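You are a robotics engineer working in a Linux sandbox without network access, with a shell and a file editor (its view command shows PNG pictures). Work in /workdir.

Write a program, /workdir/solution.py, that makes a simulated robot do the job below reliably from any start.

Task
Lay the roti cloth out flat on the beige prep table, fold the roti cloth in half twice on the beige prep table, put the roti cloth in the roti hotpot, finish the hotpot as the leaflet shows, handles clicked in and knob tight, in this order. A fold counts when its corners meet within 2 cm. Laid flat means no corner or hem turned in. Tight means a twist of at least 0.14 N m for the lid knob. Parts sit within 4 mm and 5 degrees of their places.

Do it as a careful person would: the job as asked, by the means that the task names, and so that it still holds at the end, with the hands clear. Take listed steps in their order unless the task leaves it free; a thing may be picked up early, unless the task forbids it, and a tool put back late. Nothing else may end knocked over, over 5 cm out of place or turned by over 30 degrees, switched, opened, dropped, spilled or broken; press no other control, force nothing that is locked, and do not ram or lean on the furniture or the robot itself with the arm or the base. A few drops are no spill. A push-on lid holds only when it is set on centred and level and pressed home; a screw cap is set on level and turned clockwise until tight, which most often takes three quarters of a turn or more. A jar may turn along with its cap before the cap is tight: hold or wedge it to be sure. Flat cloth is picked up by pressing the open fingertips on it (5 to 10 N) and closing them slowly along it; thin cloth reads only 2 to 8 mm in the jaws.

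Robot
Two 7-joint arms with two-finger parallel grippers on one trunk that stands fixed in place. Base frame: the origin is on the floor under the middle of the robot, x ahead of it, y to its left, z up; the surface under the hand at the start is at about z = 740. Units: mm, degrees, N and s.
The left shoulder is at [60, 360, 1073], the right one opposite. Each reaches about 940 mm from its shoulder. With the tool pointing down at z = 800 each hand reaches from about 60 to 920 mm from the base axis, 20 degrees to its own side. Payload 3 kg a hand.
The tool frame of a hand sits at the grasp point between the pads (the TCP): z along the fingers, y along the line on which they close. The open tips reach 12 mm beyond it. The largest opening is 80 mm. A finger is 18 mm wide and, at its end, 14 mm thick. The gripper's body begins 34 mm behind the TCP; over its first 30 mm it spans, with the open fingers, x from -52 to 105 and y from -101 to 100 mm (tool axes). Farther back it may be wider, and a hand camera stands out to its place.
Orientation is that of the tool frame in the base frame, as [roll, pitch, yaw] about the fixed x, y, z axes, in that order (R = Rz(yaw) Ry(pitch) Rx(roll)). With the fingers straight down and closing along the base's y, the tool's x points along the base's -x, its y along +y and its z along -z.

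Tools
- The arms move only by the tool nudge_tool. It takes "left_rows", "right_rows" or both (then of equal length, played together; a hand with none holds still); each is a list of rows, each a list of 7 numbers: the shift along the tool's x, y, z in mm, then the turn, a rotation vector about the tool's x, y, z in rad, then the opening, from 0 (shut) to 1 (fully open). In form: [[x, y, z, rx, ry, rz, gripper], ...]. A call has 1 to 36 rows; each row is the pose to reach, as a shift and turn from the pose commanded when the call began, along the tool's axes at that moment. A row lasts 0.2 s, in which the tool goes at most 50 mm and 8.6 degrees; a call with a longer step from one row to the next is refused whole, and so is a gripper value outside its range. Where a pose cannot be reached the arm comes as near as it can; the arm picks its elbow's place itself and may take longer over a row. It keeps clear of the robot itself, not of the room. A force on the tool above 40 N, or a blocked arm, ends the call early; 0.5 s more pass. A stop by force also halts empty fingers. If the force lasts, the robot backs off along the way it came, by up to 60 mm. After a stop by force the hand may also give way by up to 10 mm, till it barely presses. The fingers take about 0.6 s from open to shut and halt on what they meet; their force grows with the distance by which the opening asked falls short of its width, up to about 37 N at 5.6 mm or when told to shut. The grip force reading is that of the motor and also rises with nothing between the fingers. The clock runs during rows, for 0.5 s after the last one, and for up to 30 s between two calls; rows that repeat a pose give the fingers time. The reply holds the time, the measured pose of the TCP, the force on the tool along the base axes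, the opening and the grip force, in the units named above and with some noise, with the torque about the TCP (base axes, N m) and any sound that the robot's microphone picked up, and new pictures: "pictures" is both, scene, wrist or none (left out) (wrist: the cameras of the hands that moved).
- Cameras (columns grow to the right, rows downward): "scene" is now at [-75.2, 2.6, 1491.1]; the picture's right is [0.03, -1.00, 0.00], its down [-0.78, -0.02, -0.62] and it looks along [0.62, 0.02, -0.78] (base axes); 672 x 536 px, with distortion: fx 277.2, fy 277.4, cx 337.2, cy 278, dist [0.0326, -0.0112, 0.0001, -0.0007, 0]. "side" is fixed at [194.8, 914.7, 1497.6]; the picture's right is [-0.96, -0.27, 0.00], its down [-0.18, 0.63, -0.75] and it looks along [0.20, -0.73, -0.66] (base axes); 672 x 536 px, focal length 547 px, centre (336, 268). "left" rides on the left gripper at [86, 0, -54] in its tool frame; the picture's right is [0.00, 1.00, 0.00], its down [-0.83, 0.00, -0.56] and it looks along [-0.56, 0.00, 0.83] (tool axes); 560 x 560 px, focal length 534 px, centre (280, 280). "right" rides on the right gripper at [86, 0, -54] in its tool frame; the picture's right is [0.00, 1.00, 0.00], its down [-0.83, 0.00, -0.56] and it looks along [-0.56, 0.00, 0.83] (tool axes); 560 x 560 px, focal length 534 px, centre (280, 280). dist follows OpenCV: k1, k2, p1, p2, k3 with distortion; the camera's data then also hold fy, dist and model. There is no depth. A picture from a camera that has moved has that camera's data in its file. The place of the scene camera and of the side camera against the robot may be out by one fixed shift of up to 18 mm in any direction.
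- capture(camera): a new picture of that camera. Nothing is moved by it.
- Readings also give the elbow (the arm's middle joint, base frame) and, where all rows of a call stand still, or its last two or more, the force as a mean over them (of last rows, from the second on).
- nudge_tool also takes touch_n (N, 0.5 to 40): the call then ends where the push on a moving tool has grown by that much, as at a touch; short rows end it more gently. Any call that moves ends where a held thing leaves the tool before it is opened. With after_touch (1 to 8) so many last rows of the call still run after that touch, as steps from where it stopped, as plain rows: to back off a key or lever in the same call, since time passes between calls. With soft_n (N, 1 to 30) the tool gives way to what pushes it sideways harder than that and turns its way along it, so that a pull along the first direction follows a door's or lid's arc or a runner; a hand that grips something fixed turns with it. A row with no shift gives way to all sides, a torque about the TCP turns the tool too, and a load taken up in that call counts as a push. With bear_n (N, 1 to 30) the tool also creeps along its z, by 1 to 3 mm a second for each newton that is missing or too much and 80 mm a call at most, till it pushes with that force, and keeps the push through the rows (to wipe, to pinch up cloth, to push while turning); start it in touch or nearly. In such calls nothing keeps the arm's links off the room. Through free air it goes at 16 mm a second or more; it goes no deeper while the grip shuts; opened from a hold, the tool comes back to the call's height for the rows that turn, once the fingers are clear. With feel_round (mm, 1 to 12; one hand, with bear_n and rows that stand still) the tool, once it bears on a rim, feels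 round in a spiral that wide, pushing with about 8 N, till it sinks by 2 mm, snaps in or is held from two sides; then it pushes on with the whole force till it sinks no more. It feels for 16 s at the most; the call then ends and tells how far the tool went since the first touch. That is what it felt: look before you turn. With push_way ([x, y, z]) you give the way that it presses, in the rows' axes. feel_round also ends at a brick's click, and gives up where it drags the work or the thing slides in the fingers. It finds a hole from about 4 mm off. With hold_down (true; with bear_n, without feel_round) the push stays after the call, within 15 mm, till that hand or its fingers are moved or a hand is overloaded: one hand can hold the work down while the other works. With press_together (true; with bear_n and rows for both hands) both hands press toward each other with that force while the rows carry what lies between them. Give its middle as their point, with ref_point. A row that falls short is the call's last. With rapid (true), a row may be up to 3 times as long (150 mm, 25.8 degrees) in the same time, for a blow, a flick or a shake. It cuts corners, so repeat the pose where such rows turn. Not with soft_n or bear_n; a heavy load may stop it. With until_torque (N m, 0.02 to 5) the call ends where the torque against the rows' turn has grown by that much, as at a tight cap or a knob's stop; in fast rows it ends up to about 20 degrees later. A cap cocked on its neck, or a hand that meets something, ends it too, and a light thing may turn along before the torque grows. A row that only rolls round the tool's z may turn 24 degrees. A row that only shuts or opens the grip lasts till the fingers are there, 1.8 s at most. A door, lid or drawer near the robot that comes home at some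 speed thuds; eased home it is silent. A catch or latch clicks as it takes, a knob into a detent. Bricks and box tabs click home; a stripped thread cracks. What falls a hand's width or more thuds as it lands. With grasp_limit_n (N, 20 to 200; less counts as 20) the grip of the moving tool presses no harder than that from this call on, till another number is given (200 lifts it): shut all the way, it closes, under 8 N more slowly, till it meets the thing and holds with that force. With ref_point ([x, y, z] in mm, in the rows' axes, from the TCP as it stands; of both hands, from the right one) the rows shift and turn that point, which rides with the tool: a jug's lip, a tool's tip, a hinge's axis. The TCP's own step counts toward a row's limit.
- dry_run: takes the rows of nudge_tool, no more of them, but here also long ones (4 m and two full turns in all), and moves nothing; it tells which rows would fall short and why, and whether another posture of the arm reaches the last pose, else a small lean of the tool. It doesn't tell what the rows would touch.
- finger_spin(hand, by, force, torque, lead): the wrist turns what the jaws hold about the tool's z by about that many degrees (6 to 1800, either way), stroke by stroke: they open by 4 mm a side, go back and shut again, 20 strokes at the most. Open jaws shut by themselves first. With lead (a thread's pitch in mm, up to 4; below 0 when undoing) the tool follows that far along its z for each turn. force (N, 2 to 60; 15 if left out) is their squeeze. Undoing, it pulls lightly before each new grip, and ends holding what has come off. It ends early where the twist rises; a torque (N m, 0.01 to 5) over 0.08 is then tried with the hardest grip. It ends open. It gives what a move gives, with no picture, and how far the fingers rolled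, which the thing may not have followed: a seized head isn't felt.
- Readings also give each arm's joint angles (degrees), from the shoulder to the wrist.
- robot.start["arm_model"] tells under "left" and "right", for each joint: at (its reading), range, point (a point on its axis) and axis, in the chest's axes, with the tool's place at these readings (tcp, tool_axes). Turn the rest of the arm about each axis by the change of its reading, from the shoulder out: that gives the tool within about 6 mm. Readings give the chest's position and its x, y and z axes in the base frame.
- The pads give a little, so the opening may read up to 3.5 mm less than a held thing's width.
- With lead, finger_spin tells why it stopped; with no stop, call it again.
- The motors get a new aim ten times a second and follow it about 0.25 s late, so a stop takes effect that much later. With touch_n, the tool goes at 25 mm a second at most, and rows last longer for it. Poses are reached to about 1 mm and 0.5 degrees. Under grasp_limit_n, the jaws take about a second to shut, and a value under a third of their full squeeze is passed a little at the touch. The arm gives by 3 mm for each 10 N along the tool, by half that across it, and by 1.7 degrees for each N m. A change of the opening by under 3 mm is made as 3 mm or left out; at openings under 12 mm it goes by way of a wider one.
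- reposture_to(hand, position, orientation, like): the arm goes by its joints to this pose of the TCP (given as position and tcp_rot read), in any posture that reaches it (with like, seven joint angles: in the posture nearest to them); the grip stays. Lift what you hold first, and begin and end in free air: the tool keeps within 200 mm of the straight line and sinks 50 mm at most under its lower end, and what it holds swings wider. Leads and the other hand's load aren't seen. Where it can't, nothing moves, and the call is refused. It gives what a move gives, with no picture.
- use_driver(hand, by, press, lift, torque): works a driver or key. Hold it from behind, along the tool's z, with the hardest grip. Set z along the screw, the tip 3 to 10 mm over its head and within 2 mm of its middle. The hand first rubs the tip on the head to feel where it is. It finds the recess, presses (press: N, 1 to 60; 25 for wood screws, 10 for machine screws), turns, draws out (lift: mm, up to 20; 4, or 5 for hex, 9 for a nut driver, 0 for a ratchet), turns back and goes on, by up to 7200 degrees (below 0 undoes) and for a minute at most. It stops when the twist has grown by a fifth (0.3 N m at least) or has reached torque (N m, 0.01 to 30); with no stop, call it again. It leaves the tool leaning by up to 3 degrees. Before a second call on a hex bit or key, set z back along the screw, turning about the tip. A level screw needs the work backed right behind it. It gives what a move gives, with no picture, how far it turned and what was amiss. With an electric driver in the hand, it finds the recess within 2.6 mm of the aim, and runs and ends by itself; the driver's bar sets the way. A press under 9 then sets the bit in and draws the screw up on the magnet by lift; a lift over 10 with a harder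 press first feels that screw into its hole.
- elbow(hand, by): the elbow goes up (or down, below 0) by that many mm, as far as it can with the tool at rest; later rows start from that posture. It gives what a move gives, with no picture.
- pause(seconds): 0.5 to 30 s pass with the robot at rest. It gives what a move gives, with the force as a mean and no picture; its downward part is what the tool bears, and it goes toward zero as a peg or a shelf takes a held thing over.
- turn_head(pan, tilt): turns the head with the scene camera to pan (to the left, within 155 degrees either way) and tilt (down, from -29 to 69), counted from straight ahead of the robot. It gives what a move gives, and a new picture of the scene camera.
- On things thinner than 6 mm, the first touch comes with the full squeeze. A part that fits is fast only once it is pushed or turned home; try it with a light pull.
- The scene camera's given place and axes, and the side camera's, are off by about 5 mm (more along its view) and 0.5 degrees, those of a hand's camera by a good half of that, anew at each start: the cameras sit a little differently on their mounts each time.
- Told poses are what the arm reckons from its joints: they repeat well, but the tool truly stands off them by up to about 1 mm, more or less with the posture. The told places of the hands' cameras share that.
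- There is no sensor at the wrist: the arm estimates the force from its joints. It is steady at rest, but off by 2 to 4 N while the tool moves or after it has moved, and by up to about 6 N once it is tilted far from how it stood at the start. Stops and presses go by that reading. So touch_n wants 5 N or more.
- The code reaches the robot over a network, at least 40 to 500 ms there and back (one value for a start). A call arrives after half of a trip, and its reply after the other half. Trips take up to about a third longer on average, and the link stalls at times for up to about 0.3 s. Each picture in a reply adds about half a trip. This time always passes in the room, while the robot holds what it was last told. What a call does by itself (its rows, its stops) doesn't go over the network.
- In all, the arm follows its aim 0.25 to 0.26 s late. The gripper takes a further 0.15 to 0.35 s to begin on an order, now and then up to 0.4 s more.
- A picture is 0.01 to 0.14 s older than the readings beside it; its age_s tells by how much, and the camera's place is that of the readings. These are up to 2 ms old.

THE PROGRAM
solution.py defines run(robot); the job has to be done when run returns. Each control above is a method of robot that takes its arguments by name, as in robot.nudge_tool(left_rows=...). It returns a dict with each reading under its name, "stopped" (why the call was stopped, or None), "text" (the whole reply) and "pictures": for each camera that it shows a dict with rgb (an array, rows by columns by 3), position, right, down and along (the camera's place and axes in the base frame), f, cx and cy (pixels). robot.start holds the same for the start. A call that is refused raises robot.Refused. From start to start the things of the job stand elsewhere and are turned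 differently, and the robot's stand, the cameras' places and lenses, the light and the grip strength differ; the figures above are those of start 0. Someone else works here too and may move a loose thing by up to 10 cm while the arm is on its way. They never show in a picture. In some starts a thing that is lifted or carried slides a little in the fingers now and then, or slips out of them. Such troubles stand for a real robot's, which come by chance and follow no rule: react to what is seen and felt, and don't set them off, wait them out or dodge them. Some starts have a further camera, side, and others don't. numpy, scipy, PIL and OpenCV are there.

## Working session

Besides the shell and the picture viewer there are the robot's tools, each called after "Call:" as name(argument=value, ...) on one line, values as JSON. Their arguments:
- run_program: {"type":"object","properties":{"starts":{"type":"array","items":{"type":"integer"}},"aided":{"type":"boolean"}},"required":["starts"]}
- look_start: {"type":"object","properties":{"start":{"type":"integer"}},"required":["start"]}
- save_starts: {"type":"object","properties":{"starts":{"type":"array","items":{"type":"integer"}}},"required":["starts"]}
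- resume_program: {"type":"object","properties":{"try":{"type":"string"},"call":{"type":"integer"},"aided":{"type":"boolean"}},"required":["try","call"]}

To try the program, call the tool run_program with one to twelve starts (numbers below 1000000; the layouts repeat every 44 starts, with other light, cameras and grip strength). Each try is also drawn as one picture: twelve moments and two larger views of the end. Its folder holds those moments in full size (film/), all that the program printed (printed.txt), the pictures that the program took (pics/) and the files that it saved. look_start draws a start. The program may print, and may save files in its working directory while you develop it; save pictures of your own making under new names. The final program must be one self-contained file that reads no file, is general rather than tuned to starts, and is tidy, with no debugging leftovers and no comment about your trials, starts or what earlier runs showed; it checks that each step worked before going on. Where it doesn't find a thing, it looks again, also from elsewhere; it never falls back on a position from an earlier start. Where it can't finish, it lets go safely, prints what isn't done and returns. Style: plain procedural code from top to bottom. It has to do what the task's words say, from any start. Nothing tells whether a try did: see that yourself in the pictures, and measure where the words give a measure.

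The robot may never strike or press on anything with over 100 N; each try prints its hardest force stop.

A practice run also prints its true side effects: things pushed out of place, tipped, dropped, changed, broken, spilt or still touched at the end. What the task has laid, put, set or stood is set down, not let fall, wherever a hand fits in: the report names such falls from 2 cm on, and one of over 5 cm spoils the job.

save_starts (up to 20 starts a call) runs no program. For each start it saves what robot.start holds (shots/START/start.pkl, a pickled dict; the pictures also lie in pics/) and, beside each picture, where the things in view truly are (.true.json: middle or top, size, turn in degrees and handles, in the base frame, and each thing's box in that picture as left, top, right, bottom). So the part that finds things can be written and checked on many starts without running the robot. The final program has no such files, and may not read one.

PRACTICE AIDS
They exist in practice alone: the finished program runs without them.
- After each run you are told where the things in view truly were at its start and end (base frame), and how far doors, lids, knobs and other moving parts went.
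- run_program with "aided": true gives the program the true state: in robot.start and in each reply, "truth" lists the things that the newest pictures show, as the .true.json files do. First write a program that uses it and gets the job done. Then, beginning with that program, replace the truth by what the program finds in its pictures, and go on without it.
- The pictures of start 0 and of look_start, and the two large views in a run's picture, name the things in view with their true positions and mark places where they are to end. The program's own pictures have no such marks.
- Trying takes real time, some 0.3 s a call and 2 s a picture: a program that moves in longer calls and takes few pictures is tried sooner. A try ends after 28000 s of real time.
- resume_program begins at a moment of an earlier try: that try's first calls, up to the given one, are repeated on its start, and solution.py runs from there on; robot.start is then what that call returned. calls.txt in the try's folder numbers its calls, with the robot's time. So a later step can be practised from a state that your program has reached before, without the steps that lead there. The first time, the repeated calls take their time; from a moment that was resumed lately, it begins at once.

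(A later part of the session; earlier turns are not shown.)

```bash
cd /workdir && cat src/pot.py src/main.py
```

```text
# ---------------------------------------------------------------- finishing the hotpot

def holds_part(name):
    return grip["right"] == 0 and gap_of("right") > GRIPS[name]["width"] / 2


def feel_down(robot, pose):
    """Lower the right hand toward a pose till it touches something, and give the height at which it ends."""
    move(robot, {"right": [pose]}, step=8, touch_n=9)
    return pose_of("right")[2]


def press_down(robot, force, **options):
    """Press what the right hand holds straight down, and give the height at which the hand ends."""
    pose = pose_of("right")
    play(robot, {"right": [pose] * 10}, bear_n=force, push_way=(-axes(pose)[2]).tolist(), **options)
    return pose_of("right")[2]


def let_part_go(robot):
    set_gap(robot, "right", min(gap_of("right") + 22, 80))
    rise(robot, ["right"], 70)


def wrist_yaw(place, yaw):
    """Of the two yaws that give the same grip, the one that leaves the right wrist more room."""
    middle = middle_yaw("right", place)
    return middle + wrap(yaw - middle, 180)


def carry(robot, name, to):
    """Lift the held part clear of the things and take it to above a pose. Tells whether it got there in the fingers."""
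    start = pose_of("right")
    level = max(max(POT_RIM, world["socket top"]) + GRIPS[name]["hangs"], start[2] + 45)
    lift = [shifted(start, z=45), make_pose("right", start, level, start[3])] if np.abs(start[4:]).max() > 3 else [at_least(start, level)]
    arrived = move(robot, {"right": lift}, step=15) and move(robot, {"right": [at_least(to, level)]}, step=25)
    set_gap(robot, "right", 0)
    world[name] = pose_of("right")[:2]
    return arrived and holds_part(name)


def clear_pose(name):
    """A pose low over bare table at which the right hand has room to tilt."""
    for place in sorted(world["bare"], key=lambda place: np.linalg.norm(place - SHOULDER["right"][:2])):
        for turn in (120, 90, 60, -90):
            pose = make_pose("right", place, TILTED_GRIP_AT, middle_yaw("right", place) + turn)
            if all(has_room("right", pose + [0, 0, 0, half, tilt, 0]) for half, tilt in ((0, 0), (0, 40), (-np.copysign(180, turn), 0))):
                return pose
    raise GiveUp(f"there is no room to set the {name} right")


def set_down(robot, name, pose):
    """Take the held part to a pose and lower it till it rests there. Tells whether it got there in the fingers."""
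    if not (holds_part(name) and carry(robot, name, pose) and move(robot, {"right": [shifted(pose, z=58)]}, step=20)):
        return False
    feel_down(robot, shifted(pose, z=-2))
    return True


def grip_fallen(robot, name, part):
    """Grip a fallen part from above. At the tray it may lie on the slots, so it is first tried above them."""
    place, across = part["centre"], GRIPS[name]["across"]
    poses = [make_pose("right", place, part["top"] + 3, wrist_yaw(place, part["points"]) + half) for half in (0, 180)]
    pose = max(poses, key=lambda pose: (has_room("right", pose), faces(pose, part) and within_reach("right", pose)))
    if move(robot, {"right": [at_least(pose, 890), shifted(pose, z=75)]}, gap=80):
        for z in [TABLE + 34] * int(np.linalg.norm(place - world["tray"]) < 110) + [pose[2]]:
            set_gap(robot, "right", min(across + 30, 80))
            feel_down(robot, at_least(pose, z))
            if 6 < set_gap(robot, "right", 0) < across + 6:
                return True
    let_part_go(robot)
    return False


def faces(pose, part):
    return abs(wrap(pose[3] - part["points"])) < 45


def tip_up(robot, name, part):
    """Lay a fallen part on its side on bare table and grip it there anew, with the hand tilted toward its top.
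    A knob is then tipped over by nearly a right angle and left. Tells whether the hand holds a handle so."""
    if not grip_fallen(robot, name, part):
        return False
    pose, ready = clear_pose(name), part["on its side"] and faces(pose_of("right"), part)
    if set_down(robot, name, pose + [0, 0, 0, 0, 0, 30 * (not part["on its side"])]) and ready:
        set_gap(robot, "right", GRIPS[name]["across"] + 14)
        tilted = pose + [0, 0, 0, 0, 45 if name == "handle" else 51, 0]
        move(robot, {"right": [shifted(tilted, z=3), tilted]}, step=8)
        if abs(set_gap(robot, "right", 0) - GRIPS[name]["across"]) < 3:
            if name == "handle":
                return True
            move(robot, {"right": [shifted(tilted, z=14), pose + [0, 0, 14, 0, -28, 0]]}, step=8)
            feel_down(robot, pose + [0, 0, 0, 0, -28, 0])
    let_part_go(robot)
    return False


def locate_part(robot, name):
    """Find a part. The lid is seen from a second place as well, which tells how it is tilted."""
    if name != "lid":
        upright = find_handle if name == "handle" else find_knob
        return locate(robot, "right", name, lambda view: upright(view) or find_fallen(view, name), world[name], STUD_TOP)
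    first = locate(robot, "right", name, find_lid, world[name], POT_RIM, within=30)
    second = find_lid(look(robot, "right", first["centre"] + 100 * toward(bearing("right", first["centre"]) + 90), POT_RIM))
    return second and fit_ring(*(np.vstack([first[key], second[key]]) for key in ("cameras", "rays"))) or first


def grip_pose(name, part):
    """The pose that grips a part from above, square to the way it stands."""
    place, normal = part["centre"], part.get("normal", [0, 0, 1])
    yaws = {"handle": [part.get("heading")], "lid": [middle_yaw("right", place)], "knob": [0, 30, -30, 60, -60, 90]}[name]
    slant = Rotation.align_vectors([normal], [[0, 0, 1]])[0].as_matrix()
    tcp = np.append(place, part["top"]) - GRIPS[name]["below top"] * slant[:, 2]
    poses = [pose_from("right", tcp, slant @ axes([0, 0, 0, wrist_yaw(place, yaw) + half, 0, 0])) for yaw in yaws for half in (0, 180)]
    return next((pose for pose in poses if has_room("right", pose)), poses[0])


def take(robot, name):
    """Find a part and grip it with the right hand. Gives the pose in which it was gripped."""
    for _ in range(8):
        part = locate_part(robot, name)
        world[name] = part["centre"]
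        if "points" in part:
            if tip_up(robot, name, part):
                return pose_of("right")
            continue
        pose = grip_pose(name, part)
        if move(robot, {"right": [at_least(pose, max(890, pose[2] + 50)), shifted(pose, z=24)]}, gap=GRIPS[name]["gap"]):
            if feel_down(robot, pose) < pose[2] + 3 and abs(set_gap(robot, "right", 0) - GRIPS[name]["width"]) < 2.5:
                return pose_of("right")
        let_part_go(robot)
    raise GiveUp(f"the {name} can't be gripped")


def fit_part(robot, name, goal, seat):
    """Take a part to its goal and seat it. If it slips out or doesn't go in, find it anew and try again."""
    for _ in range(6):
        pose = goal(robot)
        home = take(robot, name)
        if gap_of("right") > 60:
            yaw = wrist_yaw(pose, pose[3] + 90)
            pose = make_pose("right", pose[:2] - 9.5 * toward(yaw), pose[2] - 9, yaw, -45)
        if carry(robot, name, pose) and seat(robot, pose):
            return
        set_down(robot, name, home)
        let_part_go(robot)
    raise GiveUp(f"the {name} doesn't go in")


def check_right_camera(robot):
    beside_pot = world["pot"]["centre"] + [-40, -290]
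    measure_tint(robot, "right", beside_pot)
    world["tray"] = locate(robot, "right", "handle tray", find_tray, beside_pot, STUD_TOP, within=60)["centre"]
    knob = locate(robot, "right", "knob", find_knob, world["tray"] - [60, 0], STUD_TOP, within=30)
    world["knob"] = calibrate(robot, "right", find_knob, knob["centre"], STUD_TOP)


def socket_pose(side):
    socket = side + wrap(world["pot"]["sockets"] - side, 180)
    place = world["pot"]["centre"] + SOCKET_RADIUS * toward(socket)
    return make_pose("right", place, FITTED_HANDLE_TOP - 7, wrist_yaw(place, socket + 90))


def handle_goal(robot, side):
    locate_pot(robot, "right")
    return socket_pose(side)


def seat_handle(robot, pose):
    """Press the handle in till it clicks. If the other socket is out of reach, draw the pot nearer by this handle."""
    if not -6 < feel_down(robot, shifted(pose, z=-10)) - pose[2] < 23:
        return False
    for force in (24, 30):
        if "snap" not in now["text"] and press_down(robot, force) > pose[2] + 6.5 and "snap" not in now["text"]:
            rise(robot, ["right"], 6)
            press_down(robot, force, feel_round=3)
    if "snap" not in now["text"] and abs(pose_of("right")[2] - pose[2]) > 6.5:
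        return False
    other = socket_pose(heading(world["pot"]["centre"] - pose[:2]))
    shortfall = stretch_of("right", other) - REACH
    if shortfall > 0:
        pull = -shortfall * toward(bearing("right", other))
        move(robot, {"right": [shifted(pose, *pull)]}, step=5)
        world["pot"]["centre"] += pull
    if not holds_part("handle"):
        return False
    let_part_go(robot)
    return True


def fit_handles(robot):
    check_right_camera(robot)
    centre, left_side = world["pot"]["centre"], 90 + wrap(world["pot"]["sockets"] - 90, 180)
    places = itertools.product(np.arange(max(world["front"] + 55, 390), 600, 15), centre[1] + np.arange(130, 360, 15))
    world["bare"] = [np.array(place) for place in places if np.linalg.norm(place - centre) > 230]
    for side in sorted((left_side, left_side + 180), key=lambda side: stretch_of("right", socket_pose(side)) > REACH):
        world["handle"] = world["tray"] + [20, 0]
        fit_part(robot, "handle", lambda robot: handle_goal(robot, side), seat_handle)
        world["socket top"] = FITTED_HANDLE_TOP


def lid_goal(robot):
    """Over the pot, which is taken to be where it was last seen if the lid hides its rim."""
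    pot = find_pot(look(robot, "right", world["pot"]["centre"], POT_RIM)) or world["pot"]
    centre = world["pot"]["centre"] = pot["centre"]
    return make_pose("right", centre, SEATED_STUD_TOP + 3, middle_yaw("right", centre))


def seat_lid(robot, pose):
    """Set the lid in the pot's rim, let it go and see that it sits there level and centred."""
    if not -6 < feel_down(robot, shifted(pose, z=-10)) - pose[2] < 22:
        return False
    if press_down(robot, 8) > pose[2] + 2.5:
        press_down(robot, 10, feel_round=4)
    let_part_go(robot)
    lid = locate_part(robot, "lid")
    return lid["top"] < SEATED_STUD_TOP + 3 and np.linalg.norm(lid["centre"] - pose[:2]) < 5


def fit_lid(robot):
    world["lid"] = locate(robot, "right", "lid", find_lid, world["tray"] + [30, -280], POT_RIM, within=150)["centre"]
    world["bare"] = [world["lid"] + [x, y] for x in (-40, 0, 40) for y in (-40, 0)]
    fit_part(robot, "lid", lid_goal, seat_lid)
    world["level in pot"] = SEATED_STUD_TOP - RING_BELOW_STUD + 3


def knob_goal(robot):
    centre = locate(robot, "right", "lid", find_lid, world["pot"]["centre"], SEATED_STUD_TOP - RING_BELOW_STUD)["centre"]
    return make_pose("right", centre, SET_KNOB_TOP - GRIPS["knob"]["below top"], middle_yaw("right", centre))


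def regrip_knob(robot, pose):
    """Open the fingers, turn the hand back to a pose over the knob and shut them again."""
    set_gap(robot, "right", 50)
    start, above = shifted(pose_of("right"), z=7), shifted(pose, z=7)
    play(robot, {"right": np.linspace(start, above, int(abs(above[3] - start[3]) / 20) + 3)})
    move(robot, {"right": [pose]}, step=8)
    return abs(set_gap(robot, "right", 0) - GRIPS["knob"]["width"]) < 2.5


def twist(robot, by, step, **options):
    """Turn the right hand clockwise, bearing down so that lid and pot hold still, and give the torque that it feels."""
    start = pose_of("right")
    angles = np.concatenate([np.linspace(0, by, int(by / step) + 2)[1:], [by] * 3])
    play(robot, {"right": [shifted(start, yaw=-angle) for angle in angles]}, bear_n=17, **options)
    return now["right_torque"][2]


def felt_twist(robot):
    """The mean torque over a few short turns, as a single reading is coarse."""
    return np.mean([twist(robot, 6, 4) for _ in range(4)])


def screw_knob(robot, pose):
    """Set the knob on the stud and turn it until the twist has risen well over that of the loose knob."""
    if not -5 < feel_down(robot, shifted(pose, z=-9)) - pose[2] < 22:
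        return False
    if press_down(robot, 8) > pose[2] + 1.5:
        press_down(robot, 8, feel_round=3)
    loose = []
    for _ in range(10):
        if not regrip_knob(robot, shifted(pose, z=-1.5, yaw=135)):
            set_gap(robot, "right", GRIPS["knob"]["gap"])
            return False
        loose = loose or [felt_twist(robot)]
        twist(robot, 230, 23, until_torque=0.3)
        torque = felt_twist(robot)
        if torque > np.median(loose) + 0.27 and holds_part("knob"):
            let_part_go(robot)
            return True
        loose.append(torque)
    let_part_go(robot)
    raise GiveUp("the knob doesn't come tight")


def fit_knob(robot):
    fit_part(robot, "knob", knob_goal, screw_knob)


# ---------------------------------------------------------------- the job

def survey(robot):
    """Find the table's edges, the pot, the cloth and the leaflet with the left hand's camera."""
    park(robot, "right")
    measure_tint(robot, "left", [560, 420])
    corner = locate(robot, "left", "table's corner", find_table_corner, [400, 600], TABLE, within=150)["centre"]
    world["front"], world["left edge"] = calibrate(robot, "left", find_table_corner, corner + [60, -60], TABLE)
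    world["cloth"] = locate_pot(robot, "left")["centre"] + [40, 220]
    world["leaflet"] = leaflet_foot(look(robot, "left", np.array([world["front"] + 320, world["cloth"][1]]), TABLE))


def let_go(robot):
    """Set down what the hands hold, open them and take them clear."""
    for hand in HANDS:
        if grip[hand] == 0 and gap_of(hand) > 0.8:
            move(robot, {hand: [shifted(pose_of(hand), z=TABLE + 20 - pose_of(hand)[2])]}, step=15, touch_n=8)
        set_gap(robot, hand, 60)
        park(robot, hand)


def run(robot):
    now.update(robot.start)
    grip.update({hand: 80 for hand in HANDS})
    steps = [("look the table over", survey), ("spread the cloth, fold it twice and put it in the hotpot", fold_and_stow),
             ("click the handles in", fit_handles), ("put the lid on", fit_lid), ("screw the knob tight", fit_knob)]
    for index, (_, step) in enumerate(steps):
        try:
            step(robot)
        except (GiveUp, robot.Refused) as reason:
            print(f"Stopped: {reason}. Not done: {', '.join(name for name, _ in steps[index:])}.")
            let_go(robot)
            return
    park(robot, "right")
    print("The cloth lies folded in the hotpot, and the hotpot is finished.")
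```

```bash
cd /workdir && cat src/cloth.py
```

```text
# ---------------------------------------------------------------- handling cloth

def view_cloth(robot, z=TABLE + 2):
    cloth = locate(robot, "left", "roti cloth", lambda view: find_cloth(view, z), world["cloth"], TABLE, within=90)
    world["cloth"] = cloth["centre"]
    return cloth


def pinch_pose(hand, place, yaw, tilts=(0, 6, -6, 12, -12, 18, 24, 30)):
    """The least tilted pose in which the hand has room to pinch at a place, if there is one."""
    poses = (tip_pose(hand, place, 3, yaw, tilt) for tilt in tilts)
    return next((pose for pose in poses if has_room(hand, pose)), None)


def holds_cloth(hand):
    return gap_of(hand) > 0.8


def pinch(robot, poses, gap):
    """Press the open fingertips on the cloth and close them slowly along it. Tells whether all hands hold it."""
    for opening in (gap, gap + 10, gap + 20):
        if not descend(robot, poses, opening):
            return False
        gaps = np.concatenate([[opening] * 3, np.arange(opening - 5.5, 0, -5.5), [0] * 4])
        # Rows that only shut the grip would each wait for the fingers, so the hand stirs a little.
        stirs = 0.3 * (-1.0) ** np.arange(len(gaps)) * (np.diff(gaps, prepend=opening) < 0)
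        play(robot, {hand: [shifted(pose_of(hand), *stir * toward(pose[3])) for stir in stirs]
                     for hand, pose in poses.items()}, gaps, bear_n=8)
        poses = {hand: pose for hand, pose in poses.items() if not holds_cloth(hand)}
        if not poses:
            return True
        rise(robot, poses, 20)
    return False


def let_cloth_go(robot, hands):
    """Lower the hands to the table, open them and take them away."""
    for hand in hands:
        if holds_cloth(hand) and grip[hand] == 0:
            move(robot, {hand: [shifted(pose_of(hand), z=min(TABLE + 35 - pose_of(hand)[2], 0))]}, step=25)
    move(robot, {hand: [pose_of(hand)] for hand in hands}, hold=2, gap=50)
    rise(robot, hands, 60)
    park(robot, "right")


def over_cloth(robot):
    """Whether the cloth is still where the left hand has come down."""
    place = pose_of("left")[:2]
    plan = plan_of(glance(robot, "left", place), TABLE + 5)
    near = plan["seen"] & (np.hypot(plan["x"] - place[0], plan["y"] - place[1]) < 45)
    return np.mean(plan["green"][near] > 0.05) > 0.3


def slide(robot, stations, gap):
    """Press the left hand's open fingertips on the cloth and take them through these poses."""
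    if descend(robot, {"left": shifted(stations[0], z=8)}, gap) and over_cloth(robot):
        move(robot, {"left": [shifted(stations[0], z=-8)]}, step=8, touch_n=6)
        stations = [shifted(pose, z=pose_of("left")[2] - stations[0][2]) for pose in stations]
        track = stations[:1] * 5
        for start, end in zip(stations, stations[1:]):
            count = int(max(np.linalg.norm(end[:2] - start[:2]) / 20, abs(end[3] - start[3]) / 7.5)) + 1
            track += list(np.linspace(start, end, count + 1)[1:])
        play(robot, {"left": track + track[-1:]}, bear_n=8)
        world["cloth faces"] += pose_of("left")[3] - stations[0][3]
    rise(robot, ["left"], 50)


def shove(robot, at, to, turn=0.0, yaws=(-90, 90, 0, 180, -45, 45, -135, 135), gap=80):
    """Slide the cloth over the table as it lies. Tells whether the hand had room to."""
    for yaw in yaws:
        start = tip_pose("left", at, 5, yaw)
        stations = [start, shifted(start, *(to - at), yaw=turn)]
        if all(has_room("left", pose) for pose in stations):
            world["cloth"] = to + turned(world["cloth"] - at, turn)
            slide(robot, stations, gap)
            return True
    return False


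def both_hands(x, y, span, height, yaw):
    return {"right": leaning("right", [x, y], height, yaw), "left": leaning("left", [x, y + span], height, -yaw)}


def carry_with_both(robot, stations, **options):
    arrived = move(robot, {hand: [station[hand] for station in stations] for hand in HANDS}, **options)
    return arrived and all(holds_cloth(hand) for hand in HANDS)


# ---------------------------------------------------------------- spreading the cloth

def follows(first, second):
    """Whether the checks allow that one hem joins these corners, with the cloth to the left of it."""
    return first["kind"][1] == second["kind"][0] and first["kind"][0] != second["kind"][1]


def flat_corners(cloth):
    """The corners counterclockwise from the near right one, if the cloth lies flat with nothing turned in."""
    corners = [bend for bend in cloth["bends"] if bend["fit"] > 0.7]
    if len(corners) != 4 or not all(map(follows, corners, corners[1:] + corners[:1])):
        return None
    tips = np.array([corner["tip"] for corner in corners])
    if np.linalg.norm(tips - np.roll(tips, 1, axis=0), axis=1).min() < SIDE - 15 or cloth["area"] < 0.94:
        return None
    return np.roll(tips, -tips.sum(axis=1).argmin(), axis=0)


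def open_place():
    """Where the spread cloth has room to turn."""
    return np.array([max(world["front"] + 200, 455), world["left edge"] - 205])


def rough_side(cloth):
    """The middle of the cloth's smooth part, and the heading from there to where most is creased or missing."""
    plan, mask, even = cloth["plan"], cloth["mask"], cloth["even"]
    points = np.dstack([plan["x"], plan["y"]])
    rough = grown(mask, -15) & (even < 0.75)
    middle = points[np.unravel_index(cv2.GaussianBlur(even, (0, 0), 15).argmax(), even.shape)]
    if cloth["area"] > 0.6:
        middle, angle = best_square(cloth)
        rough |= ~mask & (np.abs(turned_all(points - middle, -angle)).max(axis=2) < SIDE / 2 - 2)
    offsets, ways = points[rough] - middle, np.arange(0, 360, 10)
    cosines = np.cos(np.radians(ways)[:, None] - np.arctan2(offsets[:, 1], offsets[:, 0]))
    return middle, ways[(cosines.clip(0) ** 3 @ np.linalg.norm(offsets, axis=1)).argmax()]


def choose_stroke(cloth, strokes, idle):
    """Where to press the cloth and which way to draw it out, after so many strokes of which the last few were idle."""
    middle, way = rough_side(cloth)
    points = np.column_stack([cloth["plan"]["x"][cloth["mask"]], cloth["plan"]["y"][cloth["mask"]]])
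    spreads, ways = np.linalg.eigh(np.cov(points.T))
    pleated = spreads[0] < 0.8 * spreads[1]
    if strokes == 0 and cloth["area"] < 0.6 or not pleated and idle < 2:
        return middle - 30 * (cloth["area"] > 0.6) * toward(way), way
    across = heading(ways[:, 0])
    way = -90 + 50 * (idle // 2) if idle else way
    way = way + wrap(across - way, 180) if pleated and idle < 4 else way
    depths = points @ toward(way)
    return points[depths < depths.min() + 70].mean(axis=0), way


def pressing_places(cloth, near, yaws):
    """Places, finger gaps and yaws, the best first, at which both fingertips stand on smooth cloth."""
    plan, depth = cloth["plan"], cv2.distanceTransform(cloth["mask"].astype(np.uint8), cv2.DIST_L2, 5)
    places, choices = plan["origin"] + 8 * np.argwhere(depth[::8, ::8] > 20)[:, ::-1], []
    for gap, yaw in itertools.product((80, 52, 28), yaws):
        tips = [places + side * (gap / 2 + 7) * toward(yaw + 90) for side in (-1, 1)]
        smooth, inside = (np.minimum(*(sample(image, plan, tip) for tip in tips)) for image in (cloth["even"], depth))
        merits = np.minimum(smooth, 0.85) + gap / 400 - np.linalg.norm(places - near, axis=1) / 220
        choices += [(merit, place, gap, yaw) for merit, place in zip(merits[inside > 15], places[inside > 15])]
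    return [choice[1:] for choice in sorted(choices, key=lambda choice: -choice[0])]


def iron(robot, cloth, near, way):
    """Press the cloth near a place, slide what lies one way from there over the table's left edge,
    so that it falls open, and draw it back."""
    centre, place, turn = cloth["centre"], open_place(), wrap(90 - way)
    for (pin, gap, _), yaw in itertools.product(pressing_places(cloth, near, [way]), (-90, 90)):
        start = tip_pose("left", pin, 5, yaw - turn)
        stations = [start] + [shifted(start, *(place + turned(pin - centre, angle) - pin), yaw=angle)
                              for angle in np.linspace(0, turn, int(abs(turn) / 14) + 2)]
        length = SIDE * 2 ** 0.5 - ((pin - cloth["outline"]) @ toward(way)).max()
        stations += [shifted(stations[-1], y=y - stations[-1][1]) for y in world["left edge"] - np.array([27] * 4 + [length + 25])]
        if all(has_room("left", pose) for pose in stations):
            world["cloth"] = stations[-1][:2] + [0, length - 195]
            return slide(robot, stations, gap)


def fetch_heap(robot, cloth):
    """Draw the heap by its smoothest part to where it has room."""
    place = open_place()
    return any(shove(robot, pin, place + 50 * unit(place - cloth["centre"]), yaws=(yaw, yaw - 180), gap=gap)
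               for pin, gap, yaw in pressing_places(cloth, rough_side(cloth)[0], range(0, 180, 30)))


def shake_out(robot, cloth, corner):
    """Lift the cloth by a corner till it hangs open, and lay it down drawn out. The fingers close along the
    diagonal, as a ridge that runs along it would fold the cloth."""
    out, place = corner["out"], open_place()
    poses = [pinch_pose("left", corner["tip"] - inset * toward(out), out + turn)
             for inset in (48, 65, 90) for turn in (90, -90, 60, -60, 120, -120)]
    if np.linalg.norm(cloth["centre"] - world["pot"]["centre"]) < POT_RADIUS:
        poses = [leaning("left", world["pot"]["centre"], POT_FLOOR - TABLE + 7, 0)]
    pose = next((pose for pose in poses if pose is not None), None)
    lay = [tip_pose("left", place + [0, y], height, 0) for y, height in ((160, 360), (160, 300), (80, 160), (-90, 25), (-170, 15))]
    for gap in (46, 58):
        if pose is not None and pinch(robot, {"left": pose}, gap):
            if move(robot, {"left": [shifted(pose_of("left"), z=150), lay[0]]}, step=25, hold=5) and holds_cloth("left"):
                move(robot, {"left": lay[1:]}, step=20)
                world["cloth"] = place
                break
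    let_cloth_go(robot, ["left"])


def spread(robot):
    """Work on the cloth until it lies flat and square on the table, and give its corners."""
    strokes, idle, area, slack = 0, 0, 0.0, 7
    for _ in range(SPREADING_MOVES):
        cloth = view_cloth(robot)
        corners, centre = flat_corners(cloth), cloth["centre"]
        idle = 0 if corners is not None or cloth["area"] > area + 0.15 * (1 - area) else idle + 1
        if corners is not None:
            short, long = sorted(corners[2:] - corners[:2], key=np.linalg.norm)
            if np.linalg.norm(long) - np.linalg.norm(short) < slack:
                return corners
            way, slack = 90 + wrap(heading(short) - 90, 180), slack + 1.5
            iron(robot, cloth, centre - 30 * toward(way), way)
        elif idle > (2 if cloth["area"] < 0.8 else 7) or np.linalg.norm(centre - world["pot"]["centre"]) < POT_RADIUS:
            shake_out(robot, cloth, max(cloth["bends"], key=lambda bend: bend["fit"]))
            idle, area = 0, 0.0
        elif cloth["area"] > 0.6 or np.linalg.norm(open_place() - centre) < 140 or not fetch_heap(robot, cloth):
            iron(robot, cloth, *choose_stroke(cloth, strokes, idle))
            strokes, area = strokes + 1, cloth["area"]
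    raise GiveUp("the cloth won't lie flat")


# ---------------------------------------------------------------- folding the cloth

def fold_is_true(robot, columns):
    """Check a fold and iron out what it has left turned in. If that doesn't help, open the cloth by its free corner."""
    for strokes_left in (2, 1, 0):
        cloth = view_cloth(robot, TABLE + 6)
        corners_meet = np.linalg.norm(np.subtract(*box_of(cloth)["ends"])) < columns * CHECK + 4
        if corners_meet and lies_true(cloth, columns):
            return True
        if not strokes_left or lies_true(cloth, columns) or cloth["area"] > columns / 32 + 0.06:
            break
        iron(robot, cloth, *choose_stroke(cloth, 1, 0))
    shake_out(robot, cloth, max(cloth["bends"], key=lambda bend: bend["tip"] @ toward(world["cloth faces"] - 45)))
    return False


def fold_line_grips(corners):
    right, left = corners[:2].mean(axis=0), corners[2:].mean(axis=0)
    along = heading(left - right)
    grips = {"right": pinch_pose("right", right + 20 * toward(along), along, (0, -5, -10)),
             "left": pinch_pose("left", left - 20 * toward(along), along + 180, (0,))}
    return None if any(pose is None for pose in grips.values()) else grips


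def square_up(robot, corners):
    """Slide the flat cloth as little as lets both hands take it by its middle line."""
    centre, turn = corners.mean(axis=0), wrap(90 - heading(corners[2:].sum(axis=0) - corners[:2].sum(axis=0)))
    places = [np.array([world["front"] + x, world["pot"]["centre"][1] + y]) for x in range(145, 260, 12) for y in range(340, 450, 10)]
    for to in sorted(places, key=lambda place: np.linalg.norm(place - centre)):
        moved, lead = to + turned_all(corners - centre, turn), 60 * unit(to - centre)
        if all(fold_line_grips(moved + margin) for margin in ((5, 5), (0, -8))) and shove(robot, centre + lead, to + turned(lead, turn), turn):
            return True
    return False


def fold_once(robot):
    """Lift the flat cloth by its middle line, so that its halves hang together, and lay it down as a strip."""
    for _ in range(3):
        corners = spread(robot)
        grips = fold_line_grips(corners)
        if grips or not square_up(robot, corners):
            break
    if not grips:
        return False
    span = np.linalg.norm(grips["left"][:2] - grips["right"][:2]) + 1
    x, y = max(world["front"] + 45, 400), world["pot"]["centre"][1] + 262
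    hang = [both_hands(x + run, y, span, height, 90) for run, height in ((100, 150), (180, 165))]
    lay = [both_hands(x + run, y, span, height, 90) for run, height in ((180, 125), (130, 100), (40, 25), (0, 10), (0, 8))]
    laid = (pinch(robot, grips, gap=50) and max(map(gap_of, HANDS)) < 4
            and carry_with_both(robot, [{hand: shifted(pose_of(hand), z=30) for hand in HANDS}] + hang, step=25, hold=4)
            and carry_with_both(robot, lay, step=20))
    let_cloth_go(robot, HANDS)
    world["cloth"], world["cloth faces"] = np.array([x + 50, y + span / 2]), 0.0
    return laid and fold_is_true(robot, 16)


def edge_pose(x, y, height, lean=SCOOP_LEAN):
    """The left hand's fingertips at this place, with the hand leaned out over the table's left edge."""
    return tip_pose("left", [x, y], height, 0, 0, -lean)


def push_over_edge(robot, length, faces):
    """Slide the folded cloth until it faces this way with one end over the table's left edge.
    Gives the middle of its other end and the angle by which it still lies askew."""
    wanted = world["left edge"] + OVERHANG - length
    for _ in range(6):
        box = box_of(view_cloth(robot, TABLE + 5))
        world["cloth faces"] = box["faces"]
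        turn, end = wrap(faces - box["faces"] - 30) + 30, min(box["ends"], key=lambda end: end[1])
        if abs(end[1] - wanted) < 5 and abs(turn) < 3:
            return end, -turn
        if abs(turn) > 30:
            shove(robot, box["centre"], box["centre"], turn, yaws=(-135, -90, -170, 90, 45, 0))
        else:
            to = np.array([np.clip(end[0], world["front"] + 85, 540), wanted + length - 62])
            shove(robot, end + (length - 62) * toward(90 - turn), to, turn, yaws=(-90, 90))
    return None, 0


def scoop(robot, x):
    """Close the left hand round what hangs over the table's left edge, one finger from below. Gives the thickness held."""
    def lower_tip_at(out, height, gap):
        across = toward(SCOOP_LEAN) * gap / 2
        return edge_pose(x, world["left edge"] + out - across[0], height + across[1])

    approach = [edge_pose(x, world["left edge"] + 30, 90, 20), lower_tip_at(55, -36, 80), lower_tip_at(5, -36, 80)]
    closing = [(5, -26, 80), (5, -16, 72), (5, -8, 60), (4, -3, 48), (4, 0, 36), (3, 1, 24), (3, 2, 12)] + [(3, 3, 0)] * 4
    if move(robot, {"left": approach}, gap=80):
        play(robot, {"left": [lower_tip_at(*row) for row in closing]}, [row[2] for row in closing])
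    return gap_of("left")


def back_off_edge(robot):
    move(robot, {"left": [pose_of("left")]}, hold=2, gap=30)
    move(robot, {"left": [shifted(pose_of("left"), y=60), shifted(pose_of("left"), y=60, z=100)]}, step=20)


def fold_again(robot):
    """Take the strip's left end at the table's edge and lay it over onto the right end."""
    for _ in range(3):
        end, skew = push_over_edge(robot, SIDE, faces=0)
        if end is None:
            return False
        off_middle = (SIDE / 4 - 48) * toward(skew)
        start = end + off_middle + SIDE * toward(90 + skew)
        if 1.2 < scoop(robot, start[0]) < 8:
            break
        back_off_edge(robot)
    else:
        return False
    crease = end[1] + SIDE / 2
    radius = world["left edge"] + 3 - crease
    arc = [edge_pose(np.interp(angle, [0, 180], [start[0], end[0] + off_middle[0]]), crease + radius * toward(angle)[0] + angle / 16,
                     0.8 * radius * toward(angle)[1] + angle / 15, np.interp(angle, [30, 130], [SCOOP_LEAN, -23]))
           for angle in range(15, 181, 15)]
    move(robot, {"left": arc[:-2]}, step=25)
    move(robot, {"left": arc[-2:]}, step=10)
    move(robot, {"left": [pose_of("left")]}, hold=3, gap=20)
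    move(robot, {"left": [shifted(pose_of("left"), y=-35, z=8), shifted(pose_of("left"), y=-50, z=60)]}, step=15)
    world["cloth"] = end + [0, SIDE / 4]
    return fold_is_true(robot, 8)


def stow(robot):
    """Take the folded cloth by its open edges at the table's edge and lay it on the floor of the pot."""
    centre = locate_pot(robot, "left")["centre"]
    for _ in range(3):
        end, skew = push_over_edge(robot, SIDE / 2 - 4, faces=180)
        if end is None:
            return False
        if 2.6 < scoop(robot, end[0] - 14 - SIDE / 2 * toward(skew)[1]) < 10:
            break
        back_off_edge(robot)
    else:
        return False
    x, edge = pose_of("left")[0], world["left edge"]
    move(robot, {"left": [edge_pose(x, edge - 10, 50), edge_pose(x, edge - 60, 130, 20), edge_pose(x, edge - 120, 200, 0)]}, step=20, hold=2)
    move(robot, {"left": [leaning("left", centre + [-14, -80], 215, 0)]}, step=30, hold=3)
    pot = find_pot(glance(robot, "left", centre))
    if pot is not None and np.linalg.norm(pot["centre"] - centre) > 12:
        world["pot"], centre = pot, pot["centre"]
    lay = [leaning("left", centre + [-14, y], height, 0) for y, height in ((-80, 215), (-80, 130), (-53, 108), (-1, 60), (23, 30))]
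    move(robot, {"left": lay}, step=15, hold=2)
    move(robot, {"left": [pose_of("left")]}, hold=3, gap=20)
    move(robot, {"left": [shifted(pose_of("left"), y=42), shifted(pose_of("left"), y=42, z=90)]}, step=12)
    world["cloth"] = centre
    cloth = view_cloth(robot, POT_FLOOR + 7)
    return np.linalg.norm(cloth["centre"] - centre) < 50 and lies_true(cloth, 8, slack=12)


def fold_and_stow(robot):
    for _ in range(4):
        if fold_once(robot) and fold_again(robot) and stow(robot):
            return park(robot, "left")
    raise GiveUp("the folds don't come out true")
```

```bash
cd /workdir && cat dev/b.sh dev/hooks.py dev/x4.py dev/x5.py dev/d.sh dev/ed.py; ls dev; ls runs | tail -20
```

```text
cd /workdir; cat src/head.py src/arm.py src/see.py src/cloth.py src/pot.py src/main.py > solution.py
if [ -n "$1" ]; then cat dev/hooks.py >> solution.py; [ -n "$2" ] && cat dev/$2.py >> solution.py; echo "def run(robot): $1" >> solution.py; fi
python3 -c "import ast;ast.parse(open('solution.py').read())"; python3 -m pyflakes solution.py 2>/dev/null | grep -v redefinition; wc -l solution.py


# ======== DEV HOOKS
import pickle, builtins, functools, time, traceback
_n = [0]; _depth = [0]; _R = [None]
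def log(*a):
    with open('log.txt', 'a') as f: builtins.print(f"{now.get('time_s', 0):6.0f}" + ' ' * (1 + _depth[0]), *a, file=f)
def brief(v):
    if isinstance(v, (bool, np.bool_)) or v is None or isinstance(v, str): return str(v)
    if isinstance(v, (int, float, np.number)): return f'{float(v):.1f}'.rstrip('0').rstrip('.') if v else '0'
    if isinstance(v, dict): return '{' + ' '.join(f'{k}:{brief(x)}' for k, x in v.items() if k not in ('plan', 'mask', 'tinted', 'levels', 'outline', 'bends', 'even', 'rays', 'cameras', 'bulge')) + '}'
    if isinstance(v, (list, tuple, np.ndarray)): return '[' + ','.join(brief(x) for x in v) + ']' if len(v) < 9 else '..'
    return '_'
def tru(name): return [t for t in now.get('truth') or [] if t['name'] == name and 'centre' in t]
def _trace(name, args=True):
    f = globals()[name]
    @functools.wraps(f)
    def g(*a, **k):
        log(name, *(brief(x) for x in a[1:] if args), f'(call {_R[0].n})'); _depth[0] += 1
        try: r = f(*a, **k)
        finally: _depth[0] -= 1
        if r is not None: log(' ->', brief(r), 'gaps', now['left_finger_gap'], now['right_finger_gap'])
        return r
    globals()[name] = g
for _f in ('pinch', 'scoop', 'calibrate', 'take', 'press_down', 'feel_down', 'carry', 'push_over_edge', 'grip_fallen', 'tip_up'): _trace(_f)
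for _f in ('shake_out', 'fold_once', 'fold_again', 'stow', 'fold_is_true', 'square_up', 'let_cloth_go', 'spread', 'fit_handles', 'fit_lid', 'fit_knob'): _trace(_f, False)
_slide = slide
def slide(robot, stations, gap):
    r = _slide(robot, stations, gap)
    log('slide', brief(stations[0][[0, 1, 3]].round()), brief(stations[-1][[0, 1, 3]].round()), 'gap', round(gap), '' if np.linalg.norm(pose_of('left')[:2] - stations[-1][:2]) < 5 else 'OFF ' + brief(pose_of('left')))
    return r
_glance = glance
def glance(robot, hand, aim):
    v = _glance(robot, hand, aim); _n[0] += 1
    pic = dict(now['pictures'][hand]); name = traceback.extract_stack()[-4].name
    pickle.dump({'pic': pic, 'truth': now.get('truth'), 'tint': world['tint'][hand].copy(), 'position': v['position'], 'clear': v['clear'], 'aim': aim, 'world': dict(world), 'call': _R[0].n},
                open(f'{_n[0]:03d}_{name}.pkl', 'wb'))
    return v
_locate = locate
def locate(robot, hand, name, *a, **k):
    r = _locate(robot, hand, name, *a, **k)
    key = {'hotpot': 'roti hotpot', 'handle': 'hotpot handle', 'lid': 'hotpot lid', 'knob': 'lid knob'}.get(name, name); T = tru(key)
    if name == 'roti cloth':
        t = T[0] if T else None
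        log(f'#{_n[0]} cloth a={r["area"]:.2f}', brief(r['centre'].round()), ' '.join(f"{'WPD'[sum(b['kind'])]}{b['fit']*100:.0f}" for b in r['bends'] if b['fit'] > .5), 'box', brief([box_of(r)[k] for k in ('length', 'width', 'faces')]),
            t and (brief(t['own_corners']), t['lies_open'], t['top_z']), f'(call {_R[0].n})')
    else:
        T = sorted(T, key=lambda t: np.linalg.norm(r['centre'] - t['centre'][:2]))
        log(f'#{_n[0]}', name, brief(r), T and ('err', brief(r['centre'] - T[0]['centre'][:2]), T[0]['yaw']))
    return r
_move = move
def move(robot, paths, *a, **k):
    r = _move(robot, paths, *a, **k)
    if not r and not now['stopped']: log('MOVE SHORT', {h: (brief(pose_of(h)), brief(p[-1]), brief(now[h + '_joint angles'])) for h, p in paths.items()})
    return r
class Spy:
    def __init__(s, robot, n): s.r = robot; s.n = n; s.start = robot.start; s.Refused = robot.Refused
    def __getattr__(s, name):
        def call(**k):
            r = getattr(s.r, name)(**k); s.n += 1
            if name == 'reposture_to': log('reposture', k['hand'], brief(now[k['hand'] + '_joint angles']), brief(r[k['hand'] + '_joint angles']))
            odd = [l[:170] for l in r['text'].split('\n') if l.startswith(('heard', 'stopped')) and 'as much as was asked' not in l or 'left the' in l]
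            if odd: log('!!', *odd, f'(call {s.n})')
            return r
        return call
def print(*a): log(*a); builtins.print(*a)
_run = run
def dev(robot, body=None, saved=None, n=0):
    robot = _R[0] = Spy(robot, n)
    try:
        if body is None: return _run(robot)
        now.update(robot.start); grip.update({h: 0 if gap_of(h) < 12 else min(gap_of(h), 80) for h in HANDS})
        if saved: world.update(pickle.loads(saved))
        body(robot)
    except GiveUp as e: print('GiveUp', e)
    except Exception: log(traceback.format_exc()); raise
    finally: log('END cpu', round(time.process_time()), brief(world.get('camera error')))
def state(robot):
    now.update(robot.capture(camera='scene'))
    return [(n[-3:], brief(t['centre']), t['yaw'], t['tilt']) for n in ('lid knob', 'hotpot lid', 'roti hotpot') for t in tru(n)]
_felt = felt_twist
def felt_twist(robot):
    r = _felt(robot); log('felt', round(r, 3), 'z', brief(pose_of('right')[2]), 'yaw', round(pose_of('right')[3]), *(state(robot) if now.get('truth') else ())); return r
def full(robot): pass
def assembly(robot):
    now.update(robot.capture(camera='scene')); t = tru('roti hotpot')[0]; world['pot'] = {'centre': np.array(t['centre'][:2]), 'sockets': t['yaw'] + 90}
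    world['level in pot'] = 752.0
    park(robot, 'left'); fit_handles(robot); fit_lid(robot); fit_knob(robot); park(robot, 'right'); log('finished')
import random
_carry = carry; _drops = {}
def where(robot, name):
    full = {'handle': 'hotpot handle', 'lid': 'hotpot lid', 'knob': 'lid knob'}[name]
    now.update(robot.capture(camera='scene')); return [(brief(t['centre']), t['tilt']) for t in tru(full)]
def carry(robot, name, to):
    if _drops.get(name) and np.linalg.norm(to[:2] - world['pot']['centre']) < 175 and gap_of('right') < 50:
        frac = _drops[name].pop(0)
        if frac is not None:
            start = pose_of('right'); level = max(POT_RIM, world['socket top']) + GRIPS[name]['hangs']
            move(robot, {'right': [at_least(start, level)]}, step=15)
            a, b = at_least(start, level), at_least(to, level); n = int(max(np.linalg.norm(b[:2] - a[:2]) / 25, abs(b[3] - a[3]) / 8)) + 2
            track = list(np.linspace(a, b, n + 1))[:int(frac * n) + 4]
            play(robot, {'right': track}, [0] * max(len(track) - 4, 0) + [60] * min(4, len(track)))
            set_gap(robot, 'right', 0); world[name] = pose_of('right')[:2]
            log('DROP', name, round(frac, 2), where(robot, name)); return False
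    return _carry(robot, name, to)
def heap_away(robot):
    survey(robot); c = view_cloth(robot)
    to = open_place() + [50, 90]
    any(shove(robot, pin, to, yaws=(yaw, yaw - 180), gap=gap) for pin, gap, yaw in pressing_places(c, rough_side(c)[0], range(0, 180, 30)))
    park(robot, 'left'); world['level in pot'] = 752.0
def drops(robot, names='handle lid knob', seed=0, away=True):
    rnd = random.Random(int(now['left_position'][0] * 10) + seed)
    if 'handle' in names: _drops['handle'] = rnd.choice([[rnd.uniform(0.0, .5), None, rnd.uniform(0.0, .7)], [None, rnd.uniform(0.0, .8), rnd.uniform(0.0, .5)]])
    if 'lid' in names: _drops['lid'] = [rnd.uniform(0.3, .95)]
    if 'knob' in names: _drops['knob'] = [rnd.uniform(0.05, .5), rnd.uniform(0.05, .6)]
    if away: heap_away(robot)
    for step in (fit_handles, fit_lid, fit_knob): step(robot)
    park(robot, 'right'); log('finished')
for r in "$@"; do echo == $r; sed -n '/fit_handles/,$p' /workdir/runs/$r/log.txt | grep 'DROP\|tip_up\|GiveUp\|finished\|!!\|SHORT\|Error\|fit_\|  -> False' | grep -v 'torque grew\|snap (\|thud (' | sed 's/ gaps [0-9.]*/ g/; s/centre://; s/(.err., /e/; s/; the commanded.*one//; s/heading:[-0-9.]* //' | cut -c1-130; done
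def sub(f,a,b):
    f='/workdir/src/'+f+'.py' if '/' not in f else f
    s=open(f).read(); assert s.count(a)==1,(f,s.count(a),a); open(f,'w').write(s.replace(a,b))
def func(f,name,new):
    import re
    f='/workdir/src/'+f+'.py'; s=open(f).read()
    m=re.search(r'^def '+name+r'\(.*?(?=^def |^# -----|\Z)',s,re.S|re.M); assert m,name
    open(f,'w').write(s[:m.start()]+(new.strip('\n')+'\n\n\n' if new else '')+s[m.end():])
a1.py
a2.py
a3.py
area.py
b.sh
c.py
crop.py
d.sh
dbg.py
e1.py
e10.py
e11.py
e12.py
e13.py
e14.py
e15.py
e16.py
e17.py
e18.py
e19.py
e2.py
e20.py
e21.py
e22.py
e23.py
e24.py
e25.py
e26.py
e27.py
e28.py
e29.py
e3.py
e30.py
e31.py
e32.py
e33.py
e34.py
e35.py
e4.py
e5.py
e6.py
e7.py
e8.py
e9.py
ed.py
hooks.py
lib0.py
lib1.py
logs.sh
m0.png
m12.png
m24.png
m36.png
mk.sh
mont.py
p1.py
r.py
seq.py
show.sh
summ.py
summ2.py
t1.py
t10.py
t11.py
t12.py
t13.py
t14.py
t15.py
t16.py
t17.py
t18.py
t19.py
t2.py
t20.py
t21.py
t22.py
t23.py
t24.py
t25.py
t26.py
t27.py
t28.py
t29.py
t3.py
t30.py
t31.py
t32.py
t33.py
t34.py
t35.py
t36.py
t37.py
t4.py
t5.py
t6.py
t7.py
t8.py
t9.py
tri.py
ts.py
v.png
v2.png
vis.py
x1.py
x2.py
x3.py
x4.py
x5.py
x6.py
x7.py
x8.py
x9.py
089_start18
089_start27
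089_start28
089_start30
089_start31
089_start32
089_start33
089_start34
089_start35
090_start16
090_start20
090_start32
091_start47
091_start49
091_start53
092_start45
092_start46
092_start49
092_start51
092_start53
```

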